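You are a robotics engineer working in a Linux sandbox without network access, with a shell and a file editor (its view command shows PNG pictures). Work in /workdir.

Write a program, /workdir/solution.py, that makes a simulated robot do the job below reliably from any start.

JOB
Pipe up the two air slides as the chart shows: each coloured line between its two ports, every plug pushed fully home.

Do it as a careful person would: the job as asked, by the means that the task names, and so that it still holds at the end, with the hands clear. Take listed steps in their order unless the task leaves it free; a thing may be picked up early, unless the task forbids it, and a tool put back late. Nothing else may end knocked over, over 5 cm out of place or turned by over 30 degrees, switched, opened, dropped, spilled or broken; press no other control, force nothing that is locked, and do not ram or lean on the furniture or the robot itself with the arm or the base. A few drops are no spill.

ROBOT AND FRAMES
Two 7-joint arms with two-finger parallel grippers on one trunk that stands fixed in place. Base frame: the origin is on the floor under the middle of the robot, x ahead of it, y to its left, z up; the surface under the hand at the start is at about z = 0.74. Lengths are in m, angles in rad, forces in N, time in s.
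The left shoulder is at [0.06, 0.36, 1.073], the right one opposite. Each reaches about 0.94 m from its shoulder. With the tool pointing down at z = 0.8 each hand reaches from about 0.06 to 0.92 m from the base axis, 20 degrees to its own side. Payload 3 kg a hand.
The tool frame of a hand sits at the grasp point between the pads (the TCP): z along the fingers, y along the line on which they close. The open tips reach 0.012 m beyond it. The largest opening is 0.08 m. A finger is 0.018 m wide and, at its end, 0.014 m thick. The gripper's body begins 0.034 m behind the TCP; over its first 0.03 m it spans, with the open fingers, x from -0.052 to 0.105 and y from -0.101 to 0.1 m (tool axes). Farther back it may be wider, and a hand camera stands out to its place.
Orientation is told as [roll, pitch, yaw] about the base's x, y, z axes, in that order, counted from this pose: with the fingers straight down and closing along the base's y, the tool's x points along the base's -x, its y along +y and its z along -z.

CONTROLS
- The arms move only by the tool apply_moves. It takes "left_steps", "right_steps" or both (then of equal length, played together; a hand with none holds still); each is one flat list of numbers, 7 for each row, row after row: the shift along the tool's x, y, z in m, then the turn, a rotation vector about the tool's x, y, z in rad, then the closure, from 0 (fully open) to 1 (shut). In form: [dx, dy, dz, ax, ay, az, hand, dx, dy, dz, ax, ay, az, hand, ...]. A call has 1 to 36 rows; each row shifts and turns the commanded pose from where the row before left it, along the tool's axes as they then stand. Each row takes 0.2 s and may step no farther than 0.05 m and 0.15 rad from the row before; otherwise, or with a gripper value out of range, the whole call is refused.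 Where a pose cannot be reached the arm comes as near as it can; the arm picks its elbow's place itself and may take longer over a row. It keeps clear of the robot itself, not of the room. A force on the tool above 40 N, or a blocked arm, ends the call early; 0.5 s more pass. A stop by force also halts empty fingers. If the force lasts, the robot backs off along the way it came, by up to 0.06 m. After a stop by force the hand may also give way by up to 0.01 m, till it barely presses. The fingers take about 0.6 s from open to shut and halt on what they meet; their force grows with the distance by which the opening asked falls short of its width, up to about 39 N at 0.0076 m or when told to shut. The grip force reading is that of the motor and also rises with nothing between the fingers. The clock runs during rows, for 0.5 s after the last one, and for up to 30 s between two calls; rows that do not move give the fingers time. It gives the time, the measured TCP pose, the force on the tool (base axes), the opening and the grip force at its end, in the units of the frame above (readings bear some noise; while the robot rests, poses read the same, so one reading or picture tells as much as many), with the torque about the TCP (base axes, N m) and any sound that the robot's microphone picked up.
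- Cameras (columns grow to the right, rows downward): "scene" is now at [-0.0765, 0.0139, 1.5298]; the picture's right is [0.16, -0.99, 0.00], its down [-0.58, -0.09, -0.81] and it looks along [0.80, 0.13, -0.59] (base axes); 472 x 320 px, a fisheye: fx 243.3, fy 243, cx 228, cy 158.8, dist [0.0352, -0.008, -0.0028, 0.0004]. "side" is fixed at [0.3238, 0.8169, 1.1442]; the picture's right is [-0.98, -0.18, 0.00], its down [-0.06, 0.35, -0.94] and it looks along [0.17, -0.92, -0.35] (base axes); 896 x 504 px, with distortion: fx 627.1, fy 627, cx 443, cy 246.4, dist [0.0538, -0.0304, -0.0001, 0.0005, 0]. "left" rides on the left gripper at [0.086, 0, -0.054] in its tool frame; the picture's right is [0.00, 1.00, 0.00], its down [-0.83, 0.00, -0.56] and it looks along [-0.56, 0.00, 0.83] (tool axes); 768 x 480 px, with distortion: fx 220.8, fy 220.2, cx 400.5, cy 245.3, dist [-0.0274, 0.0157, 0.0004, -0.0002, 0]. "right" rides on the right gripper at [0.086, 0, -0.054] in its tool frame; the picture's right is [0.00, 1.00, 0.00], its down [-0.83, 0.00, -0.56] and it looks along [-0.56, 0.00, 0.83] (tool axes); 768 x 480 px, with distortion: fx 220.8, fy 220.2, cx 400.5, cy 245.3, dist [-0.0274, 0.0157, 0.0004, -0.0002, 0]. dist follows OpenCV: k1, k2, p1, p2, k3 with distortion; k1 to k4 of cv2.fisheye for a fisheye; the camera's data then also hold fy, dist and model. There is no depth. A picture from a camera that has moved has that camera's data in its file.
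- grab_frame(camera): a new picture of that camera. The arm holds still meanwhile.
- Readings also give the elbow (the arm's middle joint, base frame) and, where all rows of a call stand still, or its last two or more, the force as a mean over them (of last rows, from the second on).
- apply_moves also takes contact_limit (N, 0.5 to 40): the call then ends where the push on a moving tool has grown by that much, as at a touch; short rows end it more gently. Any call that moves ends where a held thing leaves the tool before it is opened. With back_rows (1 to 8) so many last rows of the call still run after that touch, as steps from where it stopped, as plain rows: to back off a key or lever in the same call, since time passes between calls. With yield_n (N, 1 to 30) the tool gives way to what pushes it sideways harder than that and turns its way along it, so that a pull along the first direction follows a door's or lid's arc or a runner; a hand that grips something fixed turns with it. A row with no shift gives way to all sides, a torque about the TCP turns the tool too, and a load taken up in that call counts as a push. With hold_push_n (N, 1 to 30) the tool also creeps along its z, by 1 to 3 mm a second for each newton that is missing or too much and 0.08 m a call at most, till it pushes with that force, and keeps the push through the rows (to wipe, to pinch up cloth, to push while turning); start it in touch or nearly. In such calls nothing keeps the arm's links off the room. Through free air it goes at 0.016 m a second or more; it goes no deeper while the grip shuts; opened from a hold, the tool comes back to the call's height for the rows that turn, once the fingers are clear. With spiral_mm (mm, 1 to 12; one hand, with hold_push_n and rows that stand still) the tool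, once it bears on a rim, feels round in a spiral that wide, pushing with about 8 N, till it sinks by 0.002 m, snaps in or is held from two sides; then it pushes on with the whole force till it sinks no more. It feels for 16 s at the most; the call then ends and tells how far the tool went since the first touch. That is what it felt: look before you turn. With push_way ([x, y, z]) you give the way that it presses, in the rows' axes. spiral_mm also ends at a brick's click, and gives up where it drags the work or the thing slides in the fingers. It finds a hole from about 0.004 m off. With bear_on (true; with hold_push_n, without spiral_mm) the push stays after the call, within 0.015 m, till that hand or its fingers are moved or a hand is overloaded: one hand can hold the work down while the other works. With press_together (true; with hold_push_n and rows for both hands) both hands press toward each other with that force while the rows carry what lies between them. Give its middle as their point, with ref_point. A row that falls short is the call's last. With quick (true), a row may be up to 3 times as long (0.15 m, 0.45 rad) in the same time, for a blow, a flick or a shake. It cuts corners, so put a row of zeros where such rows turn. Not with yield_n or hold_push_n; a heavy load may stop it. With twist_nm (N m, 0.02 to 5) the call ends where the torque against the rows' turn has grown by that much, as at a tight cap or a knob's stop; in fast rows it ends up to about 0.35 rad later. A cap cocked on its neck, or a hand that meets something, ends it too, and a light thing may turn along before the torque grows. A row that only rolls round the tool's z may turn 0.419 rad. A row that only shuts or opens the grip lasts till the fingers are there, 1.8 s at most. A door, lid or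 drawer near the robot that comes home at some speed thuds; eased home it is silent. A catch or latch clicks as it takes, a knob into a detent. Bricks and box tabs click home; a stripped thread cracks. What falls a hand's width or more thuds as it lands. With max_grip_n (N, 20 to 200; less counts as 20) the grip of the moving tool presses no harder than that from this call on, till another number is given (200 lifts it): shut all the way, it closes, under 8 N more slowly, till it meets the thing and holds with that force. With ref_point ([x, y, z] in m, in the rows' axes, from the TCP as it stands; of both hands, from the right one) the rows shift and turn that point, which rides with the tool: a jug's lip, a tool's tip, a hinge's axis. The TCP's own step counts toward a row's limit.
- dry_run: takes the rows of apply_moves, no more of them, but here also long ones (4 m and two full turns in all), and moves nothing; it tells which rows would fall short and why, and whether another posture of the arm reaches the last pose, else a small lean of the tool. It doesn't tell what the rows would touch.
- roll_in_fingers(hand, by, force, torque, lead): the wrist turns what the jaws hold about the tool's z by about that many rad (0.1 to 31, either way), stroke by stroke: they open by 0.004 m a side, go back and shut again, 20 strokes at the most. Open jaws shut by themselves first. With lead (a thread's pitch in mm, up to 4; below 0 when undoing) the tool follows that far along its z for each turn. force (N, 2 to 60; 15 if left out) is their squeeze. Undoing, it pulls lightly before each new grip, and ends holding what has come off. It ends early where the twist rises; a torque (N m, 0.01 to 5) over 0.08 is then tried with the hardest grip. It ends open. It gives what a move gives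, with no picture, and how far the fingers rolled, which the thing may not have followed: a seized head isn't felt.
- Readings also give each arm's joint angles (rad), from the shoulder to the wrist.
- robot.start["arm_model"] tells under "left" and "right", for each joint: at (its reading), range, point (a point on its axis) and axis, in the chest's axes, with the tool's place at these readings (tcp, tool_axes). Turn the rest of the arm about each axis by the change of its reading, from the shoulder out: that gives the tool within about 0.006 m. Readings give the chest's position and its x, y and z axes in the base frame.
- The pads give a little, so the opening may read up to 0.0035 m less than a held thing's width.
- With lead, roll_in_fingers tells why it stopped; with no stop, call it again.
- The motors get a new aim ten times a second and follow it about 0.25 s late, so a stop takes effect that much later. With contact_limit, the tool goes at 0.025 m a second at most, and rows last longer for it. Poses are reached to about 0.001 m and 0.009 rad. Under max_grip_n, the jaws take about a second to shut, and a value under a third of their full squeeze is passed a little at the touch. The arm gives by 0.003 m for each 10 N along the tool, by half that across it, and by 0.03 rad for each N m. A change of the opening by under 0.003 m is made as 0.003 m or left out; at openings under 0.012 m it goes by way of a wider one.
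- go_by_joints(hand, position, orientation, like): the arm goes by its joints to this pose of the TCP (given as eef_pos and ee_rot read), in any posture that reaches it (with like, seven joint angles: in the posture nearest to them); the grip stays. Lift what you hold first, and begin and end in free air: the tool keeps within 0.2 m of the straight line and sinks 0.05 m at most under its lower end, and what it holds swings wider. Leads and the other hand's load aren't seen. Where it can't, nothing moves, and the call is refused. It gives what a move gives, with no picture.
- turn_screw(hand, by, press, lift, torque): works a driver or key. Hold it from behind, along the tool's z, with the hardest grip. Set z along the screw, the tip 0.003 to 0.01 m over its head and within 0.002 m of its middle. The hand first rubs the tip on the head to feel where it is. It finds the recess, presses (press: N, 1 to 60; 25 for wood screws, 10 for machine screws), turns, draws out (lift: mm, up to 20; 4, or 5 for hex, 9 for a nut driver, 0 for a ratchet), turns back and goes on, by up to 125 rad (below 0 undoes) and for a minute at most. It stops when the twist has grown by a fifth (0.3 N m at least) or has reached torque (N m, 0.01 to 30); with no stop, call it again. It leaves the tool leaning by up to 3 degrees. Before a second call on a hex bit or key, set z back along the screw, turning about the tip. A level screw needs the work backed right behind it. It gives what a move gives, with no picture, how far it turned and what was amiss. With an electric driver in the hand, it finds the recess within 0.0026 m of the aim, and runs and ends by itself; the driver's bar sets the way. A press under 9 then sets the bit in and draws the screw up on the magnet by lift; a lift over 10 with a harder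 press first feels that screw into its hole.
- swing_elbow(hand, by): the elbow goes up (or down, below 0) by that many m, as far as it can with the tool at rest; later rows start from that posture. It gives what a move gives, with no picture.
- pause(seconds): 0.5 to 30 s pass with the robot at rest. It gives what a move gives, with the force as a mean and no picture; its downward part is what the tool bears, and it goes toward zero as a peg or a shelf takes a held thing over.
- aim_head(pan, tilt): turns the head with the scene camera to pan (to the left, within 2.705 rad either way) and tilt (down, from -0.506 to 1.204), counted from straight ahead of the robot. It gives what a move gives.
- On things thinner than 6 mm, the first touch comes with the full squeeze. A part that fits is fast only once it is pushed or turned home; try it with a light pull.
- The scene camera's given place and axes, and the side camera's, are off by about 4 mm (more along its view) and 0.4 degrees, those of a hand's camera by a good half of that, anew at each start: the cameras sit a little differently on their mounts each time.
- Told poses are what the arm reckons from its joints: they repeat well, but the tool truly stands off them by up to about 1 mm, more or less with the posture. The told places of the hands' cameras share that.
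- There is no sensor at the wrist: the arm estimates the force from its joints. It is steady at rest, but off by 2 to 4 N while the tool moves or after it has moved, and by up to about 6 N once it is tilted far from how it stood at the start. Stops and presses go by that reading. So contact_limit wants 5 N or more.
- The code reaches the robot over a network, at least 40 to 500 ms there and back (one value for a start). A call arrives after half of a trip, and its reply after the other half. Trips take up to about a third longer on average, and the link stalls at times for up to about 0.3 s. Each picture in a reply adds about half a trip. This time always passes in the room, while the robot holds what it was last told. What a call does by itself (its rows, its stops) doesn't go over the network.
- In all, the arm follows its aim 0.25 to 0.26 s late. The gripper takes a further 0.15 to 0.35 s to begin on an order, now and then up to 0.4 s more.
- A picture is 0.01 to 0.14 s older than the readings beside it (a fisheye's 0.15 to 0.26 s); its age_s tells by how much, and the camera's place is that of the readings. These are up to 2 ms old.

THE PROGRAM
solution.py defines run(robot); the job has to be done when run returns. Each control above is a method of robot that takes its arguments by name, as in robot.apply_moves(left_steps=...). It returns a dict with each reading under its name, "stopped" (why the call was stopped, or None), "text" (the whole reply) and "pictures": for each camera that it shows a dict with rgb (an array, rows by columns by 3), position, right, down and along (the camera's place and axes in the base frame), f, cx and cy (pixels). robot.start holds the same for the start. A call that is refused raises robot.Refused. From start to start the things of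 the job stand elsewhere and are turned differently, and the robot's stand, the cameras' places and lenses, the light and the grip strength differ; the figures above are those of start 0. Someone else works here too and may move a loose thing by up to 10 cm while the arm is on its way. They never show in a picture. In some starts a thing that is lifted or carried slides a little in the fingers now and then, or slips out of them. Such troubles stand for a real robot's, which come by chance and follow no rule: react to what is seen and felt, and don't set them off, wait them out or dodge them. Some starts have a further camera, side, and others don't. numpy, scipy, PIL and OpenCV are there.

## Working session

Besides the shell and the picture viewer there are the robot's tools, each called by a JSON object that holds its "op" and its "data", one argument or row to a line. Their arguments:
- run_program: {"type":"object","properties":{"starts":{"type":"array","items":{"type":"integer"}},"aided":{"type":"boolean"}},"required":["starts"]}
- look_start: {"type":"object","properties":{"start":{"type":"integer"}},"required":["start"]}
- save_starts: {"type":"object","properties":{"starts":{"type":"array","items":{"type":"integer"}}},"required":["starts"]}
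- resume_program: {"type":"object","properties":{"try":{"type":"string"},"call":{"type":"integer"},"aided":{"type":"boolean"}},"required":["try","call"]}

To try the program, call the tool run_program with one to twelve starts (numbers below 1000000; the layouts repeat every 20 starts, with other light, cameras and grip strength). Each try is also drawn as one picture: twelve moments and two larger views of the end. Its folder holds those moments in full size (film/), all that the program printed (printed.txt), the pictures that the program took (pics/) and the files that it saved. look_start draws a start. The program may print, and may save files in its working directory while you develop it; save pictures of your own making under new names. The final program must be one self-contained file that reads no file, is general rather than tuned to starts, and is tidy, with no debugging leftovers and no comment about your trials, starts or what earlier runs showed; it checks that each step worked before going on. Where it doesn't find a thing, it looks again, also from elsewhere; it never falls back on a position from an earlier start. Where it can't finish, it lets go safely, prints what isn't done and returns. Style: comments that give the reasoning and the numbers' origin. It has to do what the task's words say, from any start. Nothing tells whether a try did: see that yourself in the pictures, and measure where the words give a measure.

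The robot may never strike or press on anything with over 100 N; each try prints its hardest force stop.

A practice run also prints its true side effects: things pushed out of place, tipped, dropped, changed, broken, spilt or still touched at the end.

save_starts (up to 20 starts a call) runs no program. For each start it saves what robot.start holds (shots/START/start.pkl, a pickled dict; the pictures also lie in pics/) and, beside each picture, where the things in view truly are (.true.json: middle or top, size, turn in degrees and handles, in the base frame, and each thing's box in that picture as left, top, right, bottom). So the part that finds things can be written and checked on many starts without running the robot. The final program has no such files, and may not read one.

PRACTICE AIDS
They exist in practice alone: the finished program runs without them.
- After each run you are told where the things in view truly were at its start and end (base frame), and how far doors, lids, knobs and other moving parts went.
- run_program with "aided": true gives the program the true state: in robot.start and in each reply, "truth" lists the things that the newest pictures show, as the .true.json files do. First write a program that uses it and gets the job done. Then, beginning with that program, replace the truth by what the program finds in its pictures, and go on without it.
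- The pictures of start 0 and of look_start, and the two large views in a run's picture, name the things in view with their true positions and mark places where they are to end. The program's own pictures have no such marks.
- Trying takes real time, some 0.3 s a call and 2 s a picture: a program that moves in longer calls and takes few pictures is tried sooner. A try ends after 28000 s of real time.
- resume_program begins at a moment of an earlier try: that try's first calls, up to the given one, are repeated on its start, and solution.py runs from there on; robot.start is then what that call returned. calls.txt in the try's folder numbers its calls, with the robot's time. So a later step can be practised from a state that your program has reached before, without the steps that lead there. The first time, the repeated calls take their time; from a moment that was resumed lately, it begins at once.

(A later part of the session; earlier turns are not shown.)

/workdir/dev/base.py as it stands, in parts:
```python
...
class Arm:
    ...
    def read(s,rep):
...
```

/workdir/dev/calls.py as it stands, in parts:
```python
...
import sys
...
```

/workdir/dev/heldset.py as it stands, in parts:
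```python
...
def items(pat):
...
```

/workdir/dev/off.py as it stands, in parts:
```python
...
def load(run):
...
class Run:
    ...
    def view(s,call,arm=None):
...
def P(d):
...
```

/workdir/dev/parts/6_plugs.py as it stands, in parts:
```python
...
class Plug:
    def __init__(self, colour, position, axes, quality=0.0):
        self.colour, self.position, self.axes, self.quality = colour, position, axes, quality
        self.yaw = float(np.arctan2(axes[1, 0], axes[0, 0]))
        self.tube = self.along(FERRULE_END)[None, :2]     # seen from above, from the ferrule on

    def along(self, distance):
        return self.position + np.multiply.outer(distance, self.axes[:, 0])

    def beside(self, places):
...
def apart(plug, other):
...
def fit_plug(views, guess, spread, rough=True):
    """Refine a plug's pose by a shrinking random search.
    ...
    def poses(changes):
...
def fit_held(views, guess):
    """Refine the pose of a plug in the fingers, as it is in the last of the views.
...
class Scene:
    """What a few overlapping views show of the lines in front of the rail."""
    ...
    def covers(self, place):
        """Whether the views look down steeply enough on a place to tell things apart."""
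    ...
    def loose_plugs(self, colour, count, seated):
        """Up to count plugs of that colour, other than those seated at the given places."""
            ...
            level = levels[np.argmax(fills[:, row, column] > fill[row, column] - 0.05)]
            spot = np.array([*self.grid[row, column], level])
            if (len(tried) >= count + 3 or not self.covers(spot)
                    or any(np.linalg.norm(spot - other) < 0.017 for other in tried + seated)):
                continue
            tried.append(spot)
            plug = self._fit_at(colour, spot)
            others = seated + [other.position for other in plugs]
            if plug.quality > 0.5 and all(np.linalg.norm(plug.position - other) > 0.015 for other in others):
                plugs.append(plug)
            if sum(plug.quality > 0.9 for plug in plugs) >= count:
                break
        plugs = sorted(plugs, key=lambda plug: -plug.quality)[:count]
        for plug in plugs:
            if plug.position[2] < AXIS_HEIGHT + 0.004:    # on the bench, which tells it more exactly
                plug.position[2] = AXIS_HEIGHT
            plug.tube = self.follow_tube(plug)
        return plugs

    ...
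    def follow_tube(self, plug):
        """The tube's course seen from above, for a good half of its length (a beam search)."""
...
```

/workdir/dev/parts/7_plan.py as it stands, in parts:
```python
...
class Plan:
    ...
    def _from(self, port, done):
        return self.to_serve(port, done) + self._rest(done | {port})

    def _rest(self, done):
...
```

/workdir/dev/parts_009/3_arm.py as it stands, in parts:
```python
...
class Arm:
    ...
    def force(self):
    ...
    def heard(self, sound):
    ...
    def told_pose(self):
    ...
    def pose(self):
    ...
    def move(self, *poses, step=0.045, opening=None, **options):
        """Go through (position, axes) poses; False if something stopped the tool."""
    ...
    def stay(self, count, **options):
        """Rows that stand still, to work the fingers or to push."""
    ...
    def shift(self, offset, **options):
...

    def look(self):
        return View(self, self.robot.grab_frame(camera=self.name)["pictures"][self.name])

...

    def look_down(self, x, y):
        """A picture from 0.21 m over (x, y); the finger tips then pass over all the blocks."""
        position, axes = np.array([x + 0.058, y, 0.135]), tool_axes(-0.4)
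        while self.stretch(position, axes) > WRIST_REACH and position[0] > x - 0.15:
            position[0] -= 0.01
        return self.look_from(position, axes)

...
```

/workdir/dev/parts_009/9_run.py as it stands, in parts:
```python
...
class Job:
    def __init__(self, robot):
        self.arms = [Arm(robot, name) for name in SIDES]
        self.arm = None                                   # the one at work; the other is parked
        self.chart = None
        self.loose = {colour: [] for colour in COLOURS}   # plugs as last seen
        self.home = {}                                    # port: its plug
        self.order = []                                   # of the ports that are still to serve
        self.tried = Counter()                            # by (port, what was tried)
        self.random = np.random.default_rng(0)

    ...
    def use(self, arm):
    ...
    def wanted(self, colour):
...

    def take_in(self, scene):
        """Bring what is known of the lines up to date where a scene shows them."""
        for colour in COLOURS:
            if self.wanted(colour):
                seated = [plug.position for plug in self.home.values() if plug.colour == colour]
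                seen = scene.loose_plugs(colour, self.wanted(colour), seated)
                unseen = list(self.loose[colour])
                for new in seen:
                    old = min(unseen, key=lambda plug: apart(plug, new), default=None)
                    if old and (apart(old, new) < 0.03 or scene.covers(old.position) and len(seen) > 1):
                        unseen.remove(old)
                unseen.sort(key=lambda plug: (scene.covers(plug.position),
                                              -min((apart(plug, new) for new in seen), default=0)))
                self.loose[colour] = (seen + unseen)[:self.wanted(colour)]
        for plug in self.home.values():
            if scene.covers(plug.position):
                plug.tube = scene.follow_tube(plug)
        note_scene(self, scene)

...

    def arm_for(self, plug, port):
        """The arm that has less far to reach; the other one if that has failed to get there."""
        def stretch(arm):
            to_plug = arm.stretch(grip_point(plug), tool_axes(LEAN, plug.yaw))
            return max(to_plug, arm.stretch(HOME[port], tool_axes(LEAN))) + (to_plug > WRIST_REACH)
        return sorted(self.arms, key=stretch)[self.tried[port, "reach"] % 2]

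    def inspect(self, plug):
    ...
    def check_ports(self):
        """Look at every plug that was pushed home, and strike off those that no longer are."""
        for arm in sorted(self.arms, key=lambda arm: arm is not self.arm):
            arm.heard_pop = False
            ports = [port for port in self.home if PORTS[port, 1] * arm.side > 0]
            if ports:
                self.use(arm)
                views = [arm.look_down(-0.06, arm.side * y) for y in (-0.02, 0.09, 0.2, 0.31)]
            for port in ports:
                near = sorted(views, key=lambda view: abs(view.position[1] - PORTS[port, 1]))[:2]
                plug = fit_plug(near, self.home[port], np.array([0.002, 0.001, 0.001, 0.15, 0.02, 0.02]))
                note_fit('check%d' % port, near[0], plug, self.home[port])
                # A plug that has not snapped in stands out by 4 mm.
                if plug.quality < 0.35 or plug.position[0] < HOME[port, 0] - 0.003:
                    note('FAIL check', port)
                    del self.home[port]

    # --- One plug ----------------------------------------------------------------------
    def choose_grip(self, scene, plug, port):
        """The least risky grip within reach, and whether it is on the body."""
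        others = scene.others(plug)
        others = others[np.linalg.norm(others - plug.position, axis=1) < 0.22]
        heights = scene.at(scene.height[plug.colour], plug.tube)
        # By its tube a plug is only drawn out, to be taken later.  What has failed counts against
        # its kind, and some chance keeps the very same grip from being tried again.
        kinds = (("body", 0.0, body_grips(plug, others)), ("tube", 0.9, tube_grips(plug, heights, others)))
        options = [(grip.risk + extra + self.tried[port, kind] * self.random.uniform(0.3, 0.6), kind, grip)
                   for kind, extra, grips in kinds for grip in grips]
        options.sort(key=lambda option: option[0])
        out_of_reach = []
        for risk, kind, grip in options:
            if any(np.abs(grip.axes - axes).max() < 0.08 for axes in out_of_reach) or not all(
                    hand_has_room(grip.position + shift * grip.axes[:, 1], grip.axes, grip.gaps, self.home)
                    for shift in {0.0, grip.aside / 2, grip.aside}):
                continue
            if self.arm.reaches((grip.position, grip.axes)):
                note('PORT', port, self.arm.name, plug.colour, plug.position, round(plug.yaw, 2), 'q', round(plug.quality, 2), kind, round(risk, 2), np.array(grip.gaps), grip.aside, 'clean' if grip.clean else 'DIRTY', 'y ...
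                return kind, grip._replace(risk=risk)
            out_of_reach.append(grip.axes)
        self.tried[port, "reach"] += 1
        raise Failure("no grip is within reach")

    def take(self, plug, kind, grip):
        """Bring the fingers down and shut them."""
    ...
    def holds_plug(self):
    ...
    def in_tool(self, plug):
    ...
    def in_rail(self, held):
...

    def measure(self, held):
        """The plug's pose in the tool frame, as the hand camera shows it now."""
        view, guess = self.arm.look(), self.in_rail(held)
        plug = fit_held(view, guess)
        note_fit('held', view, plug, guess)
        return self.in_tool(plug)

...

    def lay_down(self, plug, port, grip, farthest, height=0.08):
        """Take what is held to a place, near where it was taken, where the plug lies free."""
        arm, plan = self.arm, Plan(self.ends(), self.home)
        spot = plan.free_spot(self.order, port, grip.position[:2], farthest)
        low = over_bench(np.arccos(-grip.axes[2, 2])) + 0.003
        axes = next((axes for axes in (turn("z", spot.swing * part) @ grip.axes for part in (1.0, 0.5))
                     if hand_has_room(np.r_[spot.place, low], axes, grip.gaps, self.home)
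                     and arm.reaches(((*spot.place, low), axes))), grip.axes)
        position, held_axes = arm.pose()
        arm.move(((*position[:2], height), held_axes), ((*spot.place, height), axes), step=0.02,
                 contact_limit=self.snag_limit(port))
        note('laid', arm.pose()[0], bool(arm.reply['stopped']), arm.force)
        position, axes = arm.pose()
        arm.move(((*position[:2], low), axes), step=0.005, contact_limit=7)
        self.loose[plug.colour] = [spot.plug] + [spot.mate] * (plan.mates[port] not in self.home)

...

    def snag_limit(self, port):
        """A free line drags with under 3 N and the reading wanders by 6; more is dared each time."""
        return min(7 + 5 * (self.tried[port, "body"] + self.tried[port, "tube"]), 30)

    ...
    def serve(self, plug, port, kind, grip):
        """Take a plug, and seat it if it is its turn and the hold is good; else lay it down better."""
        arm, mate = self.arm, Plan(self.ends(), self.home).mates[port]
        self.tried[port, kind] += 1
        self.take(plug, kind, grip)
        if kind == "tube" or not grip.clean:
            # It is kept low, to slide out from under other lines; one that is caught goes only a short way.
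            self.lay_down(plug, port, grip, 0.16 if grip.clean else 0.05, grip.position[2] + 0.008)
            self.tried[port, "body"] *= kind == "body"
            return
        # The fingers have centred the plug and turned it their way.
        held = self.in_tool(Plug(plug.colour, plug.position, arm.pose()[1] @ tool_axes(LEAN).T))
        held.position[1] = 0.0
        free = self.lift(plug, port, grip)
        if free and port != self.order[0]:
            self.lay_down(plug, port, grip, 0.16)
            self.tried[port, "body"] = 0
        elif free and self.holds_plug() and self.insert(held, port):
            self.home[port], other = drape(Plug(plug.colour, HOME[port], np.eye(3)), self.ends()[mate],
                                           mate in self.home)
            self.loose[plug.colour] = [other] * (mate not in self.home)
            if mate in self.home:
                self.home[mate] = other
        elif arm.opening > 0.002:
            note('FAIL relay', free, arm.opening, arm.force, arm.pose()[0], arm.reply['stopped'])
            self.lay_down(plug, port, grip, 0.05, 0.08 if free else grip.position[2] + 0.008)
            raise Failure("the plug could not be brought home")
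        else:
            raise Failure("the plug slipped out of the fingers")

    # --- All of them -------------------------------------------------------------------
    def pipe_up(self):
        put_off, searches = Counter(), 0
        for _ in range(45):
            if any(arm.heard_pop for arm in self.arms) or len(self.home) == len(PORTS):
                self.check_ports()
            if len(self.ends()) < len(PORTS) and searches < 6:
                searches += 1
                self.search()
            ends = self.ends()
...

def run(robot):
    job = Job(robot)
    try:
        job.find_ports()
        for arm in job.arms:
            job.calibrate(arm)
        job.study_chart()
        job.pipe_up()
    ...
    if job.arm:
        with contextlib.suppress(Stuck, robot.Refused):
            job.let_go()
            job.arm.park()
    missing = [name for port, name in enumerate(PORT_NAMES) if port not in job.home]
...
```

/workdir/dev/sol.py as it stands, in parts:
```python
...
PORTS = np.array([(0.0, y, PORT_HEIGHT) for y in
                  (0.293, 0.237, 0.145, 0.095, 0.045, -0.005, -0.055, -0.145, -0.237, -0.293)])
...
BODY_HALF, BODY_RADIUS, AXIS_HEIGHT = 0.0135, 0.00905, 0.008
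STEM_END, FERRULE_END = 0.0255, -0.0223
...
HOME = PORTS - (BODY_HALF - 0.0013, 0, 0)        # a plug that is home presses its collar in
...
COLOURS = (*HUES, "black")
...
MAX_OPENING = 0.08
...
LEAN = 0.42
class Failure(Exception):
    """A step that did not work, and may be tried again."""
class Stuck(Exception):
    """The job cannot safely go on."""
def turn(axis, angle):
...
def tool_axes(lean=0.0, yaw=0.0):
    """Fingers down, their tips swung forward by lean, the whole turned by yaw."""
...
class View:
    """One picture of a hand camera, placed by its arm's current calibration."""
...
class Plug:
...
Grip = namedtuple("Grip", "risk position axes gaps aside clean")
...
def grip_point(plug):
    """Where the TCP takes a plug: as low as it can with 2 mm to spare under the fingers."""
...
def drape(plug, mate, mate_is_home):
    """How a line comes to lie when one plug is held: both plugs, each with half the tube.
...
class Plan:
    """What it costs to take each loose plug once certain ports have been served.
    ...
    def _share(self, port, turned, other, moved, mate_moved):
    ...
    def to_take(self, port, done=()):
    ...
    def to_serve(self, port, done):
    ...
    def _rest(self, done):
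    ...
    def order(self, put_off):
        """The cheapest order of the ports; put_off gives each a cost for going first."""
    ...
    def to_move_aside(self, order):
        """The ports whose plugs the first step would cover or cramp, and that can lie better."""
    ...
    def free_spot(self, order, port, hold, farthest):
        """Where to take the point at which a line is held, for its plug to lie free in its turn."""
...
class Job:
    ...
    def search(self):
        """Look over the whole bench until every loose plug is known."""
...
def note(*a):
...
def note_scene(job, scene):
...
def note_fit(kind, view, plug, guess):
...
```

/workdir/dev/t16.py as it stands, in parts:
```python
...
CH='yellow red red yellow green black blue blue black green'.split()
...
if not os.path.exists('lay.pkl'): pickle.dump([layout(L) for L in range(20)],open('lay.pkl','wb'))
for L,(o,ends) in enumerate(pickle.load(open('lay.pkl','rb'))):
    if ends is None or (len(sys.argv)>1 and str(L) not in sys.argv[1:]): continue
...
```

```bash
cd /workdir/dev; python3 - <<'EOF'
s=open('t16.py').read()
a=s.index("for L,(o,ends) in enumerate")
s=s[:a]+'''def sim(L):
    o,ends=pickle.load(open('lay.pkl','rb'))[L]
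    home=set(); out=[]; t=time.time(); n=Counter(); tot=0; hard=0
    while len(home)<10:
        pl=Plan(ends,home); order=pl.order(lambda p:0); q=next((q for q in pl.to_move_aside(order) if n[q]<2),None)
        if q is not None:
            s=pl.free_spot(order,q,ends[q].position[:2],0.16); c=pl.to_take(q); out.append('[%d:%.1f>(%.2f,%.2f)]'%(q,c,*s.place)); n[q]+=1
            ends=dict(ends); ends[q],ends[pl.mates[q]]=s.plug,s.mate; tot+=c+0.2; hard+=c>0.9
        else:
            q=order[0]; c=pl.to_serve(q,()); tot+=c; hard+=c>0.9; out.append('%d'%q+(':%.1f'%c if c>0.25 else '')); m=pl.mates[q]; ends=dict(ends); ends[q],ends[m]=drape(Plug(CH[q],HOME[q],np.eye(3)),ends[m],m in home); home.add(q)
    return tot,hard,sum(n.values()),f'{L} {tot:.1f} '+' '.join(out)+' %ds'%(time.time()-t)
def allsim(name,show=False):
    import multiprocessing as mp
    with mp.Pool(2) as P: R=P.map(sim,range(20),1)
    if show: print('\\n'.join(r[3] for r in R))
    print(name,'total %.1f hard %d relays %d'%tuple(sum(r[i] for r in R) for i in range(3)),flush=True)
if __name__=='__main__': allsim('',True)
'''
open('t16.py','w').write(s)
EOF
cat > t21.py <<'EOF'
from t16 import *
allsim('base')
for cap,k in ((0.3,0.3),(0.3,0.6)):
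    def _from(self,port,done):
        c=self.to_serve(port,done); cover=self.to_take(port,done)-self._share(port,self.mates[port] in done,port,False,self.mates[port] in done)-self.to_take(port)
        return c-(1-k)*max(0,cover-cap)+self._rest(done|{port})
    Plan._from=_from
    allsim(f'{cap} {k}',k==0.3)
EOF
export OMP_NUM_THREADS=1; time python3 t21.py
```

```text
base total 64.8 hard 12 relays 43
0 2.4 1 2:0.3 7 [9:0.1>(-0.20,-0.01)] 4 [0:0.0>(-0.10,0.36)] 3 0:0.5 6 5 8:0.8 9 3s
1 3.8 7 [9:0.1>(-0.20,-0.01)] 6 4 [5:0.0>(-0.18,-0.18)] 8 5 9 3 0:0.4 1:0.3 2:1.8 5s
2 2.2 2 [5:0.1>(-0.12,-0.19)] 8 [9:0.0>(-0.19,-0.01)] 7 6 4 3 1 0:0.5 5:0.3 9 4s
3 4.2 4 7 8 [9:0.0>(-0.08,-0.07)] 5:0.5 9 6:1.3 [2:0.1>(-0.15,0.03)] 1:0.3 3 2:0.4 0:1.2 4s
4 3.2 [3:0.1>(-0.11,0.28)] 0 1 2 [9:0.2>(-0.21,-0.02)] 4 3:1.0 7 6 [8:0.1>(-0.12,-0.33)] 5 8:0.8 9 6s
5 2.5 1 0 2 [9:0.0>(-0.19,-0.02)] 6 7 4 [5:0.0>(-0.17,-0.18)] 8 3:1.1 5 9 4s
6 4.8 [3:0.0>(-0.11,0.20)] 7 [5:0.0>(-0.16,-0.24)] 9 1 2:0.5 6:0.3 5 8:1.0 4:1.6 0 3:0.7 8s
7 2.3 6 7 [9:0.2>(-0.18,-0.00)] 4 [5:0.0>(-0.17,-0.18)] 8 5:0.3 9 3:0.7 1 2 0:0.3 4s
8 2.8 2 0 [9:0.2>(-0.20,-0.01)] 7 6 4 3 5 8:0.8 9 1:0.9 3s
9 2.9 6 7 [9:0.0>(-0.18,0.00)] 4 [5:0.2>(-0.12,-0.20)] 8 5:0.3 9:0.3 [3:0.1>(-0.20,0.09)] 1 2 3 0:0.4 5s
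10 2.8 [9:0.4>(-0.19,-0.02)] 2 7 6 4 0 1 [5:0.0>(-0.15,-0.18)] 8 5:0.3 9 3:1.3 5s
11 3.7 7 [9:0.1>(-0.18,-0.01)] 6 4 [5:0.9>(-0.17,-0.18)] 8 5 9:0.3 [3:0.7>(-0.14,0.07)] 2 0 1 3:0.4 6s
12 2.1 7 6 [9:0.0>(-0.19,-0.00)] 4 [3:0.0>(-0.21,0.11)] 8 5:0.5 9 0 1 2 3:0.5 4s
13 2.8 [3:0.0>(-0.17,0.11)] [9:0.0>(-0.22,-0.03)] 0 1 2 4 7 6:0.3 [8:0.0>(-0.12,-0.32)] 5 8:0.8 9:0.3 3:0.5 6s
14 4.3 [3:0.0>(-0.09,0.19)] 0 [7:0.1>(-0.12,-0.11)] [9:0.6>(-0.20,-0.01)] 6:0.5 7 1 4 3:0.3 [5:0.1>(-0.14,-0.20)] 2:1.2 8 5:0.4 9 11s
15 1.7 [9:0.0>(-0.19,-0.01)] 4 6 7 [5:0.0>(-0.14,-0.19)] 8 5:0.3 9 2 3 1 0:0.4 5s
16 1.8 2 [9:0.1>(-0.21,-0.02)] 6 7 4 3 1 0:0.5 [5:0.0>(-0.13,-0.20)] 8 5:0.3 9 3s
17 2.4 2 8 [5:0.1>(-0.14,-0.20)] [9:0.2>(-0.20,-0.02)] 7 6:0.4 4 3 1 0:0.4 5:0.4 9 4s
18 2.3 [3:0.0>(-0.16,0.09)] 1 2 [9:0.0>(-0.19,-0.01)] 6 7 4 [8:0.0>(-0.09,-0.32)] 5 8:0.7 9 3 0:0.3 7s
19 2.5 4 2 1 0 7 [9:0.0>(-0.19,-0.01)] 6 5 8:0.8 9 3:1.1 2s
0.3 0.3 total 57.5 hard 11 relays 45
0.3 0.6 total 62.2 hard 13 relays 43
real	2m38.241s
user	5m3.173s
sys	0m0.217s
```

```bash
cd /workdir/dev; cat > brief.py <<'EOF'
"""one line per run: port+kind+risk"""
import sys,glob,re,pickle
for d in sorted(glob.glob(f'/workdir/runs/{sys.argv[1]}*')):
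    out=[]; log=pickle.load(open(d+'/log.pkl','rb'))
    for i,(n,kw,rep) in enumerate(log):
        s=rep.get('stopped')
        if s and 'hold_push_n' not in kw and 'contact_limit' not in kw: out.append((i,f' STOP@{i}'))
        if 'heard' in rep.get('text','') and 'pop' in rep['text']: out.append((i,f' POP@{i}'))
    for l in open(d+'/notes.txt'):
        if not re.match(r'\[\d+\]',l): continue
        c=int(l[1:l.index(']')]); w=l.split()[1:]
        if w[0]=='PORT':
            m=re.search(r'(body|tube) ([\d.]+)',l); out.append((c,f" {w[1]}"+('t' if m[1]=='tube' else '')+('D' if 'DIRTY' in l else '')+(f':{float(m[2]):.1f}@{c}' if float(m[2])>0.25 else '')))
        elif w[0]=='push': out.append((c,'+' if w[1]=='True' else '-'))
        elif w[0]=='laid': out.append((c,'>' if 'False' in l else '>!'))
        elif w[0] in('FAIL','moved','search','slid','give','untwist'): out.append((c,f' {w[0]}@{c}'+('('+' '.join(w[-2:])[:14]+')' if w[0]=='FAIL' else '')))
    print(d.split('/')[-1],'%ds'%[r for _,_,r in log if 'time' in r][-1]['time'],''.join(s for _,s in sorted(out,key=lambda x:x[0])))
EOF
python3 brief.py 009
```

```text
009_start20 744s  untwist@24 1+ 2+ 0> 3 slid@139+ 0+ 8> untwist@194 9+ 6+ 7+ 4 FAIL@289(the fingers) 4:0.3@298> 8+ 5 FAIL@348(been moved) untwist@352 5:0.6@361 5:0.6@368+ untwist@391 moved@399 4t:1.4@408>! moved@424 4:1.7@431 slid@445+ untwist@453
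009_start21 717s  untwist@24 7+ untwist@73 9:0.3@82 FAIL@89(way down) 9:0.7@98 6t:1.0@105 8+ untwist@132 6t:1.0@141 0+ 6t:1.0@179 3+ 1+ 2:0.4@241+ 6t:1.0@269 6t:1.0@276> 4+ untwist@317 6:0.7@326 6:0.6@333+ untwist@354 5+ untwist@385 9:0.8@394+
009_start23 600s  untwist@45 4+ 3 slid@94+ 0+ untwist@127 1+ 2D:1.0@162 7+ moved@197 8+ untwist@225 5:0.4@234+ 9+ 6+ 2D:1.2@316> 2:0.3@335+ untwist@364
009_start26 1031s  5> 8> 9+ moved@115 2> 1+ 2+ untwist@191 6t:1.0@200 5t:1.4@207 3> 0+ 5t:1.8@265 4t:1.4@272 4t:1.4@279 STOP@285>! 5D:10.7@298 moved@304 6t:1.0@311 3- slid@341- slid@349- FAIL@353(0.0524] None)> FAIL@356(brought home) untwist@360 6t:1.0@369 3:0.3@378+ 6t:1.0@406 6t:1.0@413> 7+ 6+ moved@482 4t:1.9@489 4t:1.7@496>! STOP@510 STOP@512 POP@512 5- slid@535+ FAIL@549(check 7) search@559 8+ 7t:1.2@604 7t:1.2@611> moved@628 7:0.8@635 7:0.8@642+ moved@668 search@668 search@678 search@690 search@700 search@712 search@722
009_start27 661s  untwist@24 untwist@47 6+ untwist@77 9> 7+ 8> untwist@146 5 slid@168 slid@173 slid@178 FAIL@179(tool got)> FAIL@182(brought home) untwist@185 4+ untwist@215 3:0.4@224+ untwist@246 1+ 2+ 0+ untwist@327 5:0.3@336+ untwist@357 8+ 9t:1.0@392> 9+
009_start29 779s  untwist@24 7+ 6+ 5> 8+ 9+ 5t:1.0@176 1+ 2+ 4+ untwist@258 moved@266 search@266 search@276 3:0.8@295 5t:1.0@304 0+ untwist@333 3:0.5@342+ 5t:1.0@370> untwist@383 5+
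009_start33 1142s  1> 2+ 0+ 4+ 3+ 1+ 7+ 5+ 8 slid@269- slid@277- slid@285- FAIL@289(0.0611] None)> FAIL@292(brought home) 8:0.3@301 slid@314+ 9+ moved@352 6t:1.6@359> 6t:1.9@377> 6t:2.3@397> 6t:2.5@416> 6t:3.0@434> 6D:2.7@452> 6:0.4@471- slid@492- slid@500 FAIL@501(tool got)> FAIL@504(brought home) STOP@507 untwist@508 untwist@510 6:1.2@519+ FAIL@547(check 5) search@557 search@567 search@579 search@589 moved@607 search@607 search@617 search@629 search@639 moved@657 search@657 search@667 search@679 search@689 search@701 moved@717 search@717 search@727 search@739 search@749 search@761 5t:1.2@778 POP@787> 5+
009_start37 827s  8+ 2+ untwist@99 7:0.7@108 1+ untwist@138 9> untwist@162 6+ 0 slid@211+ untwist@218 4t:1.2@227 7:0.7@236 5+ untwist@264 moved@272 search@272 3t:1.1@289 7:0.9@298 4t:1.1@307 9t:1.2@316 7:1.0@323+ FAIL@351(within reach) 9:1.0@362 moved@368 search@368 4:1.6@387 moved@395 search@395 moved@411 search@411 FAIL@429(within reach) moved@439 search@439 moved@457 search@457 3t:1.1@474 9t:1.4@483> untwist@496 moved@504 moved@510 4:0.4@517+ moved@542 9+ untwist@572 moved@580
```

```bash
cd /workdir/dev; python3 - <<'EOF'
p='parts/7_plan.py'; s=open(p).read()
s=s.replace('''        return self.to_serve(port, done) + self._rest(done | {port})
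''','''        # A plug that would get covered badly can mostly be moved aside in time, so that counts less.
        turned = self.mates[port] in done
        cover = self.to_take(port, done) - self._share(port, turned, port, False, turned) - self.to_take(port)
        return self.to_serve(port, done) - 0.7 * max(0.0, cover - 0.3) + self._rest(done | {port})
''')
open(p,'w').write(s)

p='parts/3_arm.py'; s=open(p).read()
a=s.index("    def look(self):"); b=s.index("    def look_down(")
s=s[:a]+'''    def give_way(self):
        """Go with the pull of a tube that is caught on the hand, but not into the blocks."""
        position, axes = self.pose()
        x, y = position[:2] + 0.05 * self.force[:2] / max(np.linalg.norm(self.force[:2]), 6.0)
        note('give way', position, self.force)
        self.move(((min(x, max(position[0], -0.06)), y, position[2]), axes), step=0.01, contact_limit=10)

    def rise(self, height, opening=None):
        """Draw the fingers back until they are at least so high."""
        for _ in range(4):
            position, axes = self.pose()
            if self.shift(max(height - position[2], 0) * axes[:, 2] / axes[2, 2], step=0.02, opening=opening,
                          contact_limit=8):
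                return
            self.give_way()

    def let_go(self):
        """Open only a little among the lines; over them wider, lest a plug stay jammed askew."""
        self.stay(2, opening=min(self.opening + 0.012, MAX_OPENING) if self.closure == 1 else None)
        self.rise(min(self.pose()[0][2] + 0.025, 0.125))
        self.rise(0.125, opening=0.05)

    def shake_off(self):
        """Drop a loop that may hang round a finger, which it does only while it is taut."""
        for sideways in (0.06, -0.12):
            if not self.shift((0, self.side * sideways, 0), opening=MAX_OPENING, contact_limit=8):
                self.give_way()

    def look(self):
        return View(self, self.robot.grab_frame(camera=self.name)["pictures"][self.name])

    def look_from(self, position, axes):
        # Still rows let the arm settle, since a picture is older than the pose told with it.
        for options in ({}, *[{"contact_limit": 12}] * 4):
            self.move(*[(position, axes)] * 2, opening=MAX_OPENING, **options)
            if not self.reply["stopped"]:
                return self.look()
            self.give_way()
            self.shake_off()
        raise Stuck(f"the {self.name} hand is caught")

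'''+s[b:]
open(p,'w').write(s)
EOF
python3 - <<'EOF'
import pickle,glob,collections,re
C=collections.Counter()
for d in sorted(glob.glob('/workdir/runs/00[89]*')):
    log=pickle.load(open(d+'/log.pkl','rb'))
    for i,(n,kw,rep) in enumerate(log):
        s=rep.get('stopped')
        if s and 'hold_push_n' not in kw: C[('contact_limit' in kw, re.sub(r'[\d.]+','#',s)[:230].replace('left','').replace('right',''))]+=1
for k,v in C.items(): print(v,k)
EOF
python3 calls.py 009_start27 160 186; python3 calls.py 009_start33 519 548
```

```text
20 (True, "stopped in row # ( hand): the force on the tool changed by as much as was asked; the commanded pose now lies on the row's line, as far along as the tool got")
11 (False, 'stopped in row # ( hand): the force on the tool passed its limit at # N (the readings are from after the stop); the commanded pose is now the measured one')
21 (False, 'stopped in row # ( hand): the force on the tool passed its limit at # N (the readings are from after the stop) (hand on the other arm); the commanded pose is now the measured one')
1 (True, 'stopped in row # ( hand): the held thing  the tool; the commanded pose is now the measured one')
1 (True, 'stopped in row # ( hand): the force on the tool passed its limit at # N (the readings are from after the stop); the commanded pose is now the measured one')
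160 r [-0.092 -0.262  0.02 ] [-0.42  0.06] [0.0, -0.6, 0.5] 0.0339 
161 r [-0.091 -0.263  0.016] [-0.42  0.06] [0.0, 0.1, -0.6] 0.0339 
162 r [-0.091 -0.262  0.016] [-0.42  0.06] [0.0, -0.4, -0.9] 0.0172 
163 r [-0.117 -0.264  0.075] [-0.42  0.06] [1.3, -0.1, 0.0] 0.0172 
164 r [-0.075 -0.006  0.078] [-0.42 -0.  ] [-0.2, -0.8, -0.4] 0.0172 
165 r [-0.044 -0.006  0.072] [-0.42 -0.  ] [0.0, 0.7, 0.1] 0.0172 
167 r [-0.036 -0.006  0.054] [-0.42 -0.  ] [0.8, 0.3, 0.3] 0.0172 
169 r [-0.027 -0.007  0.049] [-0.43 -0.  ] [-3.2, -0.2, -0.7] 0.0172 row 1 (
170 r [-0.034 -0.007  0.068] [-0.43 -0.  ] [0.0, 0.7, -0.3] 0.0172 
172 r [-0.027 -0.007  0.05 ] [-0.43 -0.  ] [-1.2, -0.1, 0.1] 0.0172 
174 r [-0.027 -0.007  0.05 ] [-0.42  0.  ] [-1.0, 0.6, 0.5] 0.0172 row 1 (
175 r [-0.034 -0.007  0.067] [-0.41  0.  ] [0.8, 0.0, -0.7] 0.0172 
177 r [-0.027 -0.007  0.048] [-0.41  0.  ] [-3.3, -0.4, 0.6] 0.017 
179 r [-0.027 -0.007  0.048] [-0.41  0.  ] [-0.9, 0.3, -0.4] 0.017 row 1 (
181 r [-0.129 -0.243  0.079] [-0.42 -0.  ] [0.1, 0.3, -0.5] 0.017 
182 r [-0.129 -0.242  0.016] [-0.42 -0.  ] [0.9, -0.2, 0.1] 0.017 row 13 
183 r [-0.129 -0.242  0.016] [-0.42 -0.  ] [0.7, -0.1, -0.5] 0.0291 
184 r [-0.171 -0.243  0.109] [-0.42 -0.  ] [0.8, -0.2, -0.9] 0.0291 
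185 r [-0.171 -0.244  0.229] [-0.67 -0.01] [0.7, 1.4, -0.3] 0.0291 
520 r [-0.172 -0.035  0.105] [-0.42  0.56] [1.3, -0.8, -0.5] 0.0335 
521 r [-0.153 -0.023  0.056] [-0.42  0.56] [0.2, 0.7, 0.8] 0.0335 
522 r [-0.13  -0.044  0.037] [-0.42  0.56] [0.9, 0.8, -0.5] 0.0335 
524 r [-0.124 -0.04   0.023] [-0.42  0.56] [0.2, 0.0, 1.3] 0.0335 
525 r [-0.123 -0.04   0.018] [-0.42  0.56] [0.2, -0.1, 0.8] 0.0335 
526 r [-0.122 -0.041  0.018] [-0.42  0.56] [1.2, 0.1, 0.5] 0.0335 
527 r [-0.122 -0.041  0.018] [-0.42  0.56] [1.3, 0.0, 0.3] 0.0169 
528 r [-0.143 -0.055  0.077] [-0.42  0.56] [1.6, 0.0, -0.4] 0.0169 
529 r [-0.074 -0.055  0.081] [-0.42  0.  ] [0.3, 0.3, -0.8] 0.0169 
530 r [-0.045 -0.055  0.075] [-0.42 -0.  ] [0.6, 0.6, 0.3] 0.0169 
532 r [-0.036 -0.055  0.057] [-0.42 -0.  ] [-0.5, -0.3, -0.6] 0.0169 
534 r [-0.032 -0.055  0.057] [-0.42 -0.  ] [0.1, -0.1, -1.2] 0.0169 
535 r [-0.014 -0.055  0.056] [-0.39  0.  ] [-0.7, 0.3, -3.2] 0.0169 row 5 (
536 r [-0.014 -0.055  0.056] [-0.39  0.  ] [4.9, 1.4, -3.1] 0.0169 
537 r [-0.014 -0.055  0.056] [-0.39  0.  ] [-0.4, 0.2, -1.7] 0.0169 
538 r [-0.014 -0.055  0.056] [-0.39  0.  ] [-0.3, 0.6, -1.5] 0.0288 
539 r [-0.036 -0.054  0.109] [-0.39  0.  ] [0.4, 0.4, -0.1] 0.0288 
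540 r [-0.032  0.02   0.135] [0.4 0. ] [0.5, -0.7, -0.5] 0.0799 
542 r [-0.002 -0.09   0.135] [0.4 0. ] [0.5, -1.1, -0.4] 0.0799 
544 r [-0.001 -0.2    0.135] [0.4 0. ] [0.6, 0.3, 0.8] 0.0799 
546 r [-0.001 -0.31   0.135] [0.4 0. ] [0.6, -0.3, 0.7] 0.0799 
```

```bash
cd /workdir/dev; cat > drift.py <<'EOF'
from off import *
import sys
for d in sorted(glob.glob('/workdir/runs/'+sys.argv[1]+'*')):
    r=Run(d.split('/')[-1]); out=[]
    rails={e['arm']['name']:e['arm']['rail'] for e in r.ev}
    for i,(n,kw,rep) in enumerate(r.log):
        if 'hold_push_n' in kw:
            h='left' if 'left_steps' in kw else 'right'; x=r.log[i-1][2]; ra=rails[h]
            p=turn('z',-ra[3])@(x[h+'_eef_pos']-ra[:3]); k=np.argmin(abs(PORTS[:,1]-p[1]))
            out.append('%d%s%s(%.1f %d %d)'%(k,h[0],'+' if 'heard: snap' in rep['text'] else '-',1000*(p[1]-PORTS[k,1]),1000*x[h+'_ee_rot'][0],1000*(x[h+'_ee_rot'][2]-ra[3])))
    print(d[-7:],' '.join(out))
print([l[2]['stopped'] for l in r.log if 'hold_push_n' in l[1]][0])
EOF
python3 drift.py 009
```

```text
start20 1l+(-0.3 -3 3) 2l+(-0.1 2 -1) 3l+(-1.7 -2 2) 0l+(-0.6 2 -1) 9r+(1.2 2 3) 6r+(-0.5 0 4) 7r+(-0.6 0 4) 8r+(0.1 0 0) 5r+(0.4 2 -7) 4r+(0.1 -5 8)
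start21 7r+(-0.6 -1 -3) 8r+(0.6 5 5) 0l+(-2.2 -5 -2) 3l+(-0.2 1 -6) 1l+(0.5 -4 1) 2l+(-0.2 -2 -2) 4l+(0.6 5 -4) 6r+(0.5 -2 12) 5r+(-0.9 -3 3) 9r+(0.3 -3 7)
start23 4l+(0.1 -2 -1) 3l+(-0.4 -2 2) 0l+(0.3 0 0) 1l+(-0.1 -2 1) 7r+(0.6 9 -6) 8r+(0.3 -2 2) 5r+(0.6 -2 -1) 9r+(-0.1 3 -3) 6l+(-0.6 0 0) 2l+(-0.1 -4 2)
start26 9r+(-0.0 -2 0) 1l+(0.3 3 -5) 2l+(0.5 0 -3) 0l+(0.3 -2 -3) 3l-(0.7 7 -5) 3l-(-0.4 -2 -2) 3l-(-0.2 0 4) 3l+(0.4 -2 0) 7r+(0.8 -3 8) 6r+(1.2 2 0) 5r-(-4.9 -18 4) 5r+(0.3 -12 9) 8r+(1.1 0 0) 7r+(-0.6 0 0)
start27 6l+(1.5 -2 4) 7r+(1.3 5 -1) 4l+(1.1 2 1) 3l+(0.5 3 2) 1l+(-0.5 0 0) 2l+(0.6 2 -2) 0l+(-0.9 0 -2) 5l+(0.1 -2 8) 8r+(-0.2 -2 0) 9r+(0.3 2 -4)
start29 7r+(-0.5 2 -4) 6r+(0.8 0 -1) 8r+(0.8 7 -3) 9r+(-0.0 5 -1) 1l+(0.2 -2 2) 2l+(0.8 -2 1) 4l+(-0.1 2 3) 0l+(0.2 3 4) 3l+(0.2 -3 6) 5l+(-0.5 3 1)
start33 2l+(0.8 2 1) 0l+(0.0 0 -2) 4l+(0.1 0 1) 3l+(0.5 0 7) 1l+(-0.4 0 1) 7r+(-0.3 2 -1) 5r+(0.3 -2 -1) 8r-(0.1 -5 2) 8r-(-1.1 -2 4) 8r-(-1.4 3 -3) 8r+(0.5 -3 0) 9r+(0.7 -2 7) 6r-(0.7 0 2) 6r-(0.3 -3 2) 6r+(-0.2 2 -4) 5l+(0.5 0 4)
start37 8r+(0.3 -2 2) 2l+(1.1 0 2) 1l+(0.0 2 -6) 6l+(-0.9 3 0) 0l+(-0.1 6 2) 5r+(-0.3 0 -2) 7r+(0.5 3 -2) 4l+(0.2 0 0) 9r+(-0.4 -4 7)
stopped in row 5 (right hand): it sank and bears again, or is held from two sides; the commanded pose is now the measured one
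```

```bash
cd /workdir/dev; python3 - <<'EOF'
def rep(s,a,b,n=1):
    assert s.count(a)>=1,a
    return s.replace(a,b)
def between(s,a,b,new):
    i=s.index(a); j=s.index(b,i); return s[:i]+new+s[j:]
p='parts/3_arm.py'; s=open(p).read()
s=rep(s,'''    def give_way(self):''','''    def settle(self, pose, **options):
        """Go to a pose and come to rest, since a picture is older than the pose told with it."""
        if not self.move(pose, pose, **options):
            return False
        # Each stop under load leaves the kept aim a little off; it is eased back to the readings.
        (position, axes), (told, told_axes) = self.aim, self.told_pose()
        self.aim = (position + told) / 2, Rotation.from_matrix([axes, told_axes]).mean().as_matrix()
        return True

    def give_way(self):''')
s=rep(s,'''        # Still rows let the arm settle, since a picture is older than the pose told with it.
''','')
s=rep(s,"self.move(*[(position, axes)] * 2, opening=MAX_OPENING, **options)","self.settle((position, axes), opening=MAX_OPENING, **options)")
open(p,'w').write(s)

p='parts/6_plugs.py'; s=open(p).read()
s=rep(s,'''        self.tube = self.along(FERRULE_END)[None, :2]     # seen from above, from the ferrule on
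''','''        self.tube = self.along(FERRULE_END)[None, :2]     # seen from above, from the ferrule on
        # A plug in plain view scores about 1.1, one that is only expected 0.  Brass may pass
        # for a coloured plug up to 0.8, and a shadow for a black one up to 0.68.
        self.doubt = max(0.0, (0.68 if colour == "black" else 0.8) - quality) if quality else 0.0
''')
s=rep(s,'''            if plug.quality > 0.5 and all(np.linalg.norm(plug.position - other) > 0.015 for other in others):
                plugs.append(plug)
''','''            lying = plug.position[2] < AXIS_HEIGHT + 0.004
            if lying:                                     # the bench tells its height more exactly
                plug.position[2] = AXIS_HEIGHT
            if (plug.quality > 0.5 and (lying or not plug.doubt)
                    and all(np.linalg.norm(plug.position - other) > 0.015 for other in others)):
                plugs.append(plug)
''')
s=rep(s,'''            if plug.position[2] < AXIS_HEIGHT + 0.004:    # on the bench, which tells it more exactly
                plug.position[2] = AXIS_HEIGHT
''','')
open(p,'w').write(s)

p='parts/9_run.py'; s=open(p).read()
s=between(s,"    def take_in(self","    def arm_for(",'''    def take_in(self, scene, lenient=False):
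        """Bring what is known of the lines up to date where a scene shows them.

        A doubtful plug counts where one was expected; with lenient also for want of a better.
        """
        seated = [plug.along(back) for plug in self.home.values() for back in (0.0, -BODY_HALF)]
        for colour in filter(self.wanted, COLOURS):
            unseen = list(self.loose[colour])
            seen = [new for new in scene.loose_plugs(colour, self.wanted(colour), seated)
                    if lenient or not new.doubt or any(apart(old, new) < 0.03 for old in unseen)]
            for new in seen:
                old = min(unseen, key=lambda plug: apart(plug, new), default=None)
                if old and apart(old, new) < 0.03:
                    unseen.remove(old)
            unseen.sort(key=lambda plug: (scene.covers(plug.position),
                                          -min((apart(plug, new) for new in seen), default=0)))
            self.loose[colour] = sorted(seen + unseen, key=lambda plug: plug.doubt)[:self.wanted(colour)]
        for plug in self.home.values():
            if scene.covers(plug.position):
                plug.tube = scene.follow_tube(plug)
        note_scene(self, scene)

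    def search(self):
        """Look over the whole bench, if need be from several places, for the missing plugs."""
        for x in (-0.13, -0.22, -0.07):
            for arm in sorted(self.arms, key=lambda arm: arm is not self.arm):
                note('search', x, {c: len(v) for c, v in self.loose.items()})
                self.use(arm)
                views = [arm.look_down(x, arm.side * y) for y in (-0.02, 0.1, 0.22, 0.34, 0.44)]
                self.take_in(Scene(views), lenient=True)
                if sum(not plug.doubt for plug in self.ends().values()) == len(PORTS):
                    return
            if len(self.ends()) == len(PORTS):
                return

    def ends(self):
        """Each port's plug, for the lines of which both are known; loose ones do not cross."""
        ends = {}
        for colour in COLOURS:
            if len(self.loose[colour]) == self.wanted(colour):
                x, y, _ = sum((plug.axes[:, 0] for plug in self.loose[colour]), np.array([0.7, 0, 0]))
                loose = sorted(self.loose[colour], key=lambda plug: plug.position @ (-y, x, 0))
                for port in range(len(PORTS)):
                    if self.chart[port] == colour:
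                        ends[port] = self.home.get(port) or loose.pop()
        return ends

''')
s=between(s,"                plug = fit_plug(near, self.home[port]","    # --- One plug",'''                plug = fit_plug(near, self.home[port], np.array([0.003, 0.001, 0.001, 0.15, 0.02, 0.02]))
                note_fit('check%d' % port, near[0], plug, self.home[port])
                # From above a plug seems 1 mm deeper than it is; unsnapped it stands out by 4 mm.
                proud = plug.position[0] < HOME[port, 0] - 0.001 and self.tried[port, "press"] < 2
                if proud or plug.quality < 0.45:
                    note('FAIL check', port)
                    del self.home[port]
                    self.loose[plug.colour] += [plug] * (plug.quality >= 0.45)

''')
s=rep(s,'''        others = scene.others(plug)
''','''        # Stems and ferrules have no line's colour, so they are put in from the plugs' poses.
        others = np.vstack([scene.others(plug), *(other.along(np.linspace(FERRULE_END, STEM_END, 50))
                                                  for other in self.ends().values() if other.quality and other is not plug)])
''')
s=between(s,"    def measure(self, held):","    def lay_down(",'''    def push(self):
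        """Push the held plug home and try it with a light pull: whether it snapped, and held."""
        arm = self.arm
        # The plugs snap in at about 15 N; 26 N covers the stiffest push fit.
        arm.stay(5, hold_push_n=26, spiral_mm=3, push_way=arm.pose()[1][0].tolist())
        note('push', arm.heard('snap'), arm.pose()[0], arm.force, arm.opening, arm.reply['time'])
        arm.aim = arm.told_pose()
        snapped, depth = arm.heard("snap"), arm.pose()[0][0]
        arm.shift((-0.002, 0, 0))                         # the arm's give makes this about 5 N
        fast = not arm.heard("pop") and arm.pose()[0][0] > depth - 0.0015
        note('tug', fast, arm.pose()[0][0] - depth, arm.force)
        arm.shift((0.002, 0, 0))
        return snapped, fast

    def insert(self, reckoned, port):
        """Carry the held plug to its port and push it home; False if it will not go in."""
        arm, held = self.arm, reckoned

        def short_of_home(gap, lift=0.0):
            # The hand levels a plug that has tipped in the fingers, as far as it has room to.
            lean = np.clip(LEAN - np.arcsin((tool_axes(LEAN) @ held.axes)[2, 0]), LEAN - 0.02, LEAN + 0.2)
            axes = tool_axes(lean)
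            return HOME[port] + (STEM_END - gap, 0, lift) - axes @ held.along(STEM_END), axes

        # 24 mm over the ports the plug passes over the tubes of those that are home.  It keeps
        # its distance, so that it can be picked up again should it slip out on the way.
        stations = (0.06, 0.024), (0.03, 0.018), (0.022, 0.0)
        if not arm.move(short_of_home(*stations[0]), step=0.03, contact_limit=self.snag_limit(port)):
            return False
        # Unless the plug has slid, the pose that the bench gave it is more exact than the seen
        # one.  Should it not go in, each of the two is tried whatever they differ by.
        for least_slide in (0.002, 0.0, np.inf):
            views = []
            for station in stations:
                if not (arm.settle(short_of_home(*station), step=0.02) and self.holds_plug()):
                    return False
                views.append(arm.look())
            seen = fit_held(views, self.in_rail(reckoned))
            note_fit('held', views[-1], seen, self.in_rail(reckoned))
            slide = (seen.along(STEM_END) - self.in_rail(reckoned).along(STEM_END)) * (0.4, 1, 1)
            held = self.in_tool(seen) if np.linalg.norm(slide) > least_slide else reckoned
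            note('slid' if held is not reckoned else 'kept', slide)
            if abs((short_of_home(0)[1] @ held.axes)[2, 0]) > 0.09:       # it would jam in the bore
                return False
            if arm.move(short_of_home(0.018), contact_limit=10) and all(self.push()):
                return True
            arm.shift((-0.02, 0, 0), step=0.005)
        return False

    def press_home(self, plug, port):
        """Take a plug that stands out of its port where it is, and push it back."""
        self.tried[port, "press"] += 1
        self.loose[plug.colour].remove(plug)
        self.use(self.arm_for(plug, port))
        self.arm.look_down(-0.1, PORTS[port, 1])
        self.take(plug, "body", Grip(0.0, grip_point(plug), tool_axes(LEAN), (0.014, 0.014), 0.0, True))
        if not self.push()[1]:
            raise Failure("the plug does not hold")
        self.home[port] = Plug(plug.colour, HOME[port], np.eye(3))

''')
s=rep(s,'''        position, axes = arm.pose()
        arm.move(((*position[:2], low), axes), step=0.005, contact_limit=7)
''','''        if arm.reply["stopped"]:
            arm.give_way()
        position, axes = arm.pose()
        arm.move(((*position[:2], low), axes), step=0.005, contact_limit=7)
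''')
s=between(s,"    def let_go(self):","    def snag_limit(","")
s=rep(s,'''        if kind == "tube" or not grip.clean:
            # It is kept low, to slide out from under other lines; one that is caught goes only a short way.
            self.lay_down(plug, port, grip, 0.16 if grip.clean else 0.05, grip.position[2] + 0.008)
            self.tried[port, "body"] *= kind == "body"
            return
''','''        if not grip.clean:            # with another line in the fingers it goes low and not far
            self.lay_down(plug, port, grip, 0.05, grip.position[2] + 0.008)
            return
        if kind == "tube":            # the finger tips just pass over the loops of finished lines
            self.lay_down(plug, port, grip, 0.16, 0.065)
            self.tried[port, "body"] = 0
            return
''')
s=between(s,"    def pipe_up(self):","def run(robot):",'''    def step(self, plan):
        """Deal with the plug that is next; whether the hand may have caught a tube on the way."""
        for port in plan.waiting:
            if np.linalg.norm(plan.ends[port].position - HOME[port]) < STEM_END - BODY_HALF:
                self.press_home(plan.ends[port], port)
                return True
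        self.order = plan.order(lambda port: (
            self.put_off[port] + 0.15 * sum(self.tried[port, kind] for kind in ("body", "tube", "reach"))
            + 0.03 * (self.arm_for(plan.ends[port], port) is not self.arm)))
        port = next((port for port in plan.to_move_aside(self.order) if self.tried[port, "aside"] < 2),
                    self.order[0])
        self.use(self.arm_for(plan.ends[port], port))
        scene = self.inspect(plan.ends[port])
        plug = self.ends().get(port)
        if plug is None or not plug.quality or apart(plug, plan.ends[port]) > 0.05:
            note('moved', port)
            return False                                  # it lies elsewhere, so plan anew
        self.tried[port, "aside"] += port != self.order[0]
        kind, grip = self.choose_grip(scene, plug, port)
        if grip.risk > 0.6 and port not in self.put_off and len(self.order) > 1:
            self.put_off[port] = min(grip.risk, 1.0) / 2
            return False                                  # perhaps another had better go first
        self.put_off.clear()
        self.serve(plug, port, kind, grip)
        return port not in self.home or grip.risk > 0.15

    def pipe_up(self):
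        searches = 0
        for _ in range(50):                               # a smooth job takes about 13 steps
            if any(arm.heard_pop for arm in self.arms) or len(self.home) == len(PORTS):
                self.check_ports()
            if len(self.ends()) < len(PORTS) and searches < 8:
                searches += 1
                self.search()
            plan = Plan(self.ends(), self.home)
            if not plan.waiting:
                return
            try:
                tangled = self.step(plan)
            except Failure as failure:
                note('FAIL', failure)
                print(f"Trying again: {failure}.")
                tangled = True
            if self.arm.closure:
                self.arm.let_go()
                if tangled:
                    self.arm.shake_off()


''')
s=rep(s,"            job.let_go()\n","            job.arm.let_go()\n")
s=rep(s,'''        self.random = np''','''        self.put_off = Counter()                          # port: what it costs to go first
        self.random = np''')
open(p,'w').write(s)
EOF
sh build.sh; python3 - <<'EOF'
import sys; sys.path.insert(0,'/workdir/dev')
from t14 import *
# re-run the port checks offline with the wider spread
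E=[]
for d in sorted(glob.glob('/workdir/runs/009*')):
    r=Run(d.split('/')[-1])
    for e in r.ev:
        if e['kind'].startswith('check'):
            port=int(e['kind'][5:]); vs=[r.view(c,e['arm']) for c in [c for c in r.calls if c<=e['call']][-4:]]
            near=sorted(vs,key=lambda v:abs(v.position[1]-PORTS[port,1]))[:2]
            p=fit_plug(near,P(e['guess']),np.array([0.003,0.001,0.001,0.15,0.02,0.02])); E.append((round(1000*(p.position[0]-HOME[port,0]),1),round(p.quality,2),d[-2:],port))
E.sort(); print([tuple(map(str,e)) for e in E[:8]+E[-4:]]); print([tuple(map(str,e)) for e in sorted(E,key=lambda e:e[1])[:6]])
EOF
```

```text
[('-3.1', '1.13', '33', '5'), ('-0.9', '1.21', '33', '8'), ('-0.9', '1.21', '33', '8'), ('-0.8', '1.2', '33', '8'), ('-0.5', '1.0', '26', '6'), ('0.1', '1.03', '26', '3'), ('0.1', '1.13', '29', '3'), ('0.1', '1.15', '29', '0'), ('2.0', '0.84', '23', '5'), ('2.0', '1.32', '23', '7'), ('2.2', '1.31', '23', '6'), ('2.3', '0.24', '26', '7')]
[('2.3', '0.24', '26', '7'), ('1.6', '0.8', '29', '5'), ('0.9', '0.83', '33', '5'), ('2.0', '0.84', '23', '5'), ('1.4', '0.85', '27', '5'), ('1.3', '0.86', '20', '5')]
```

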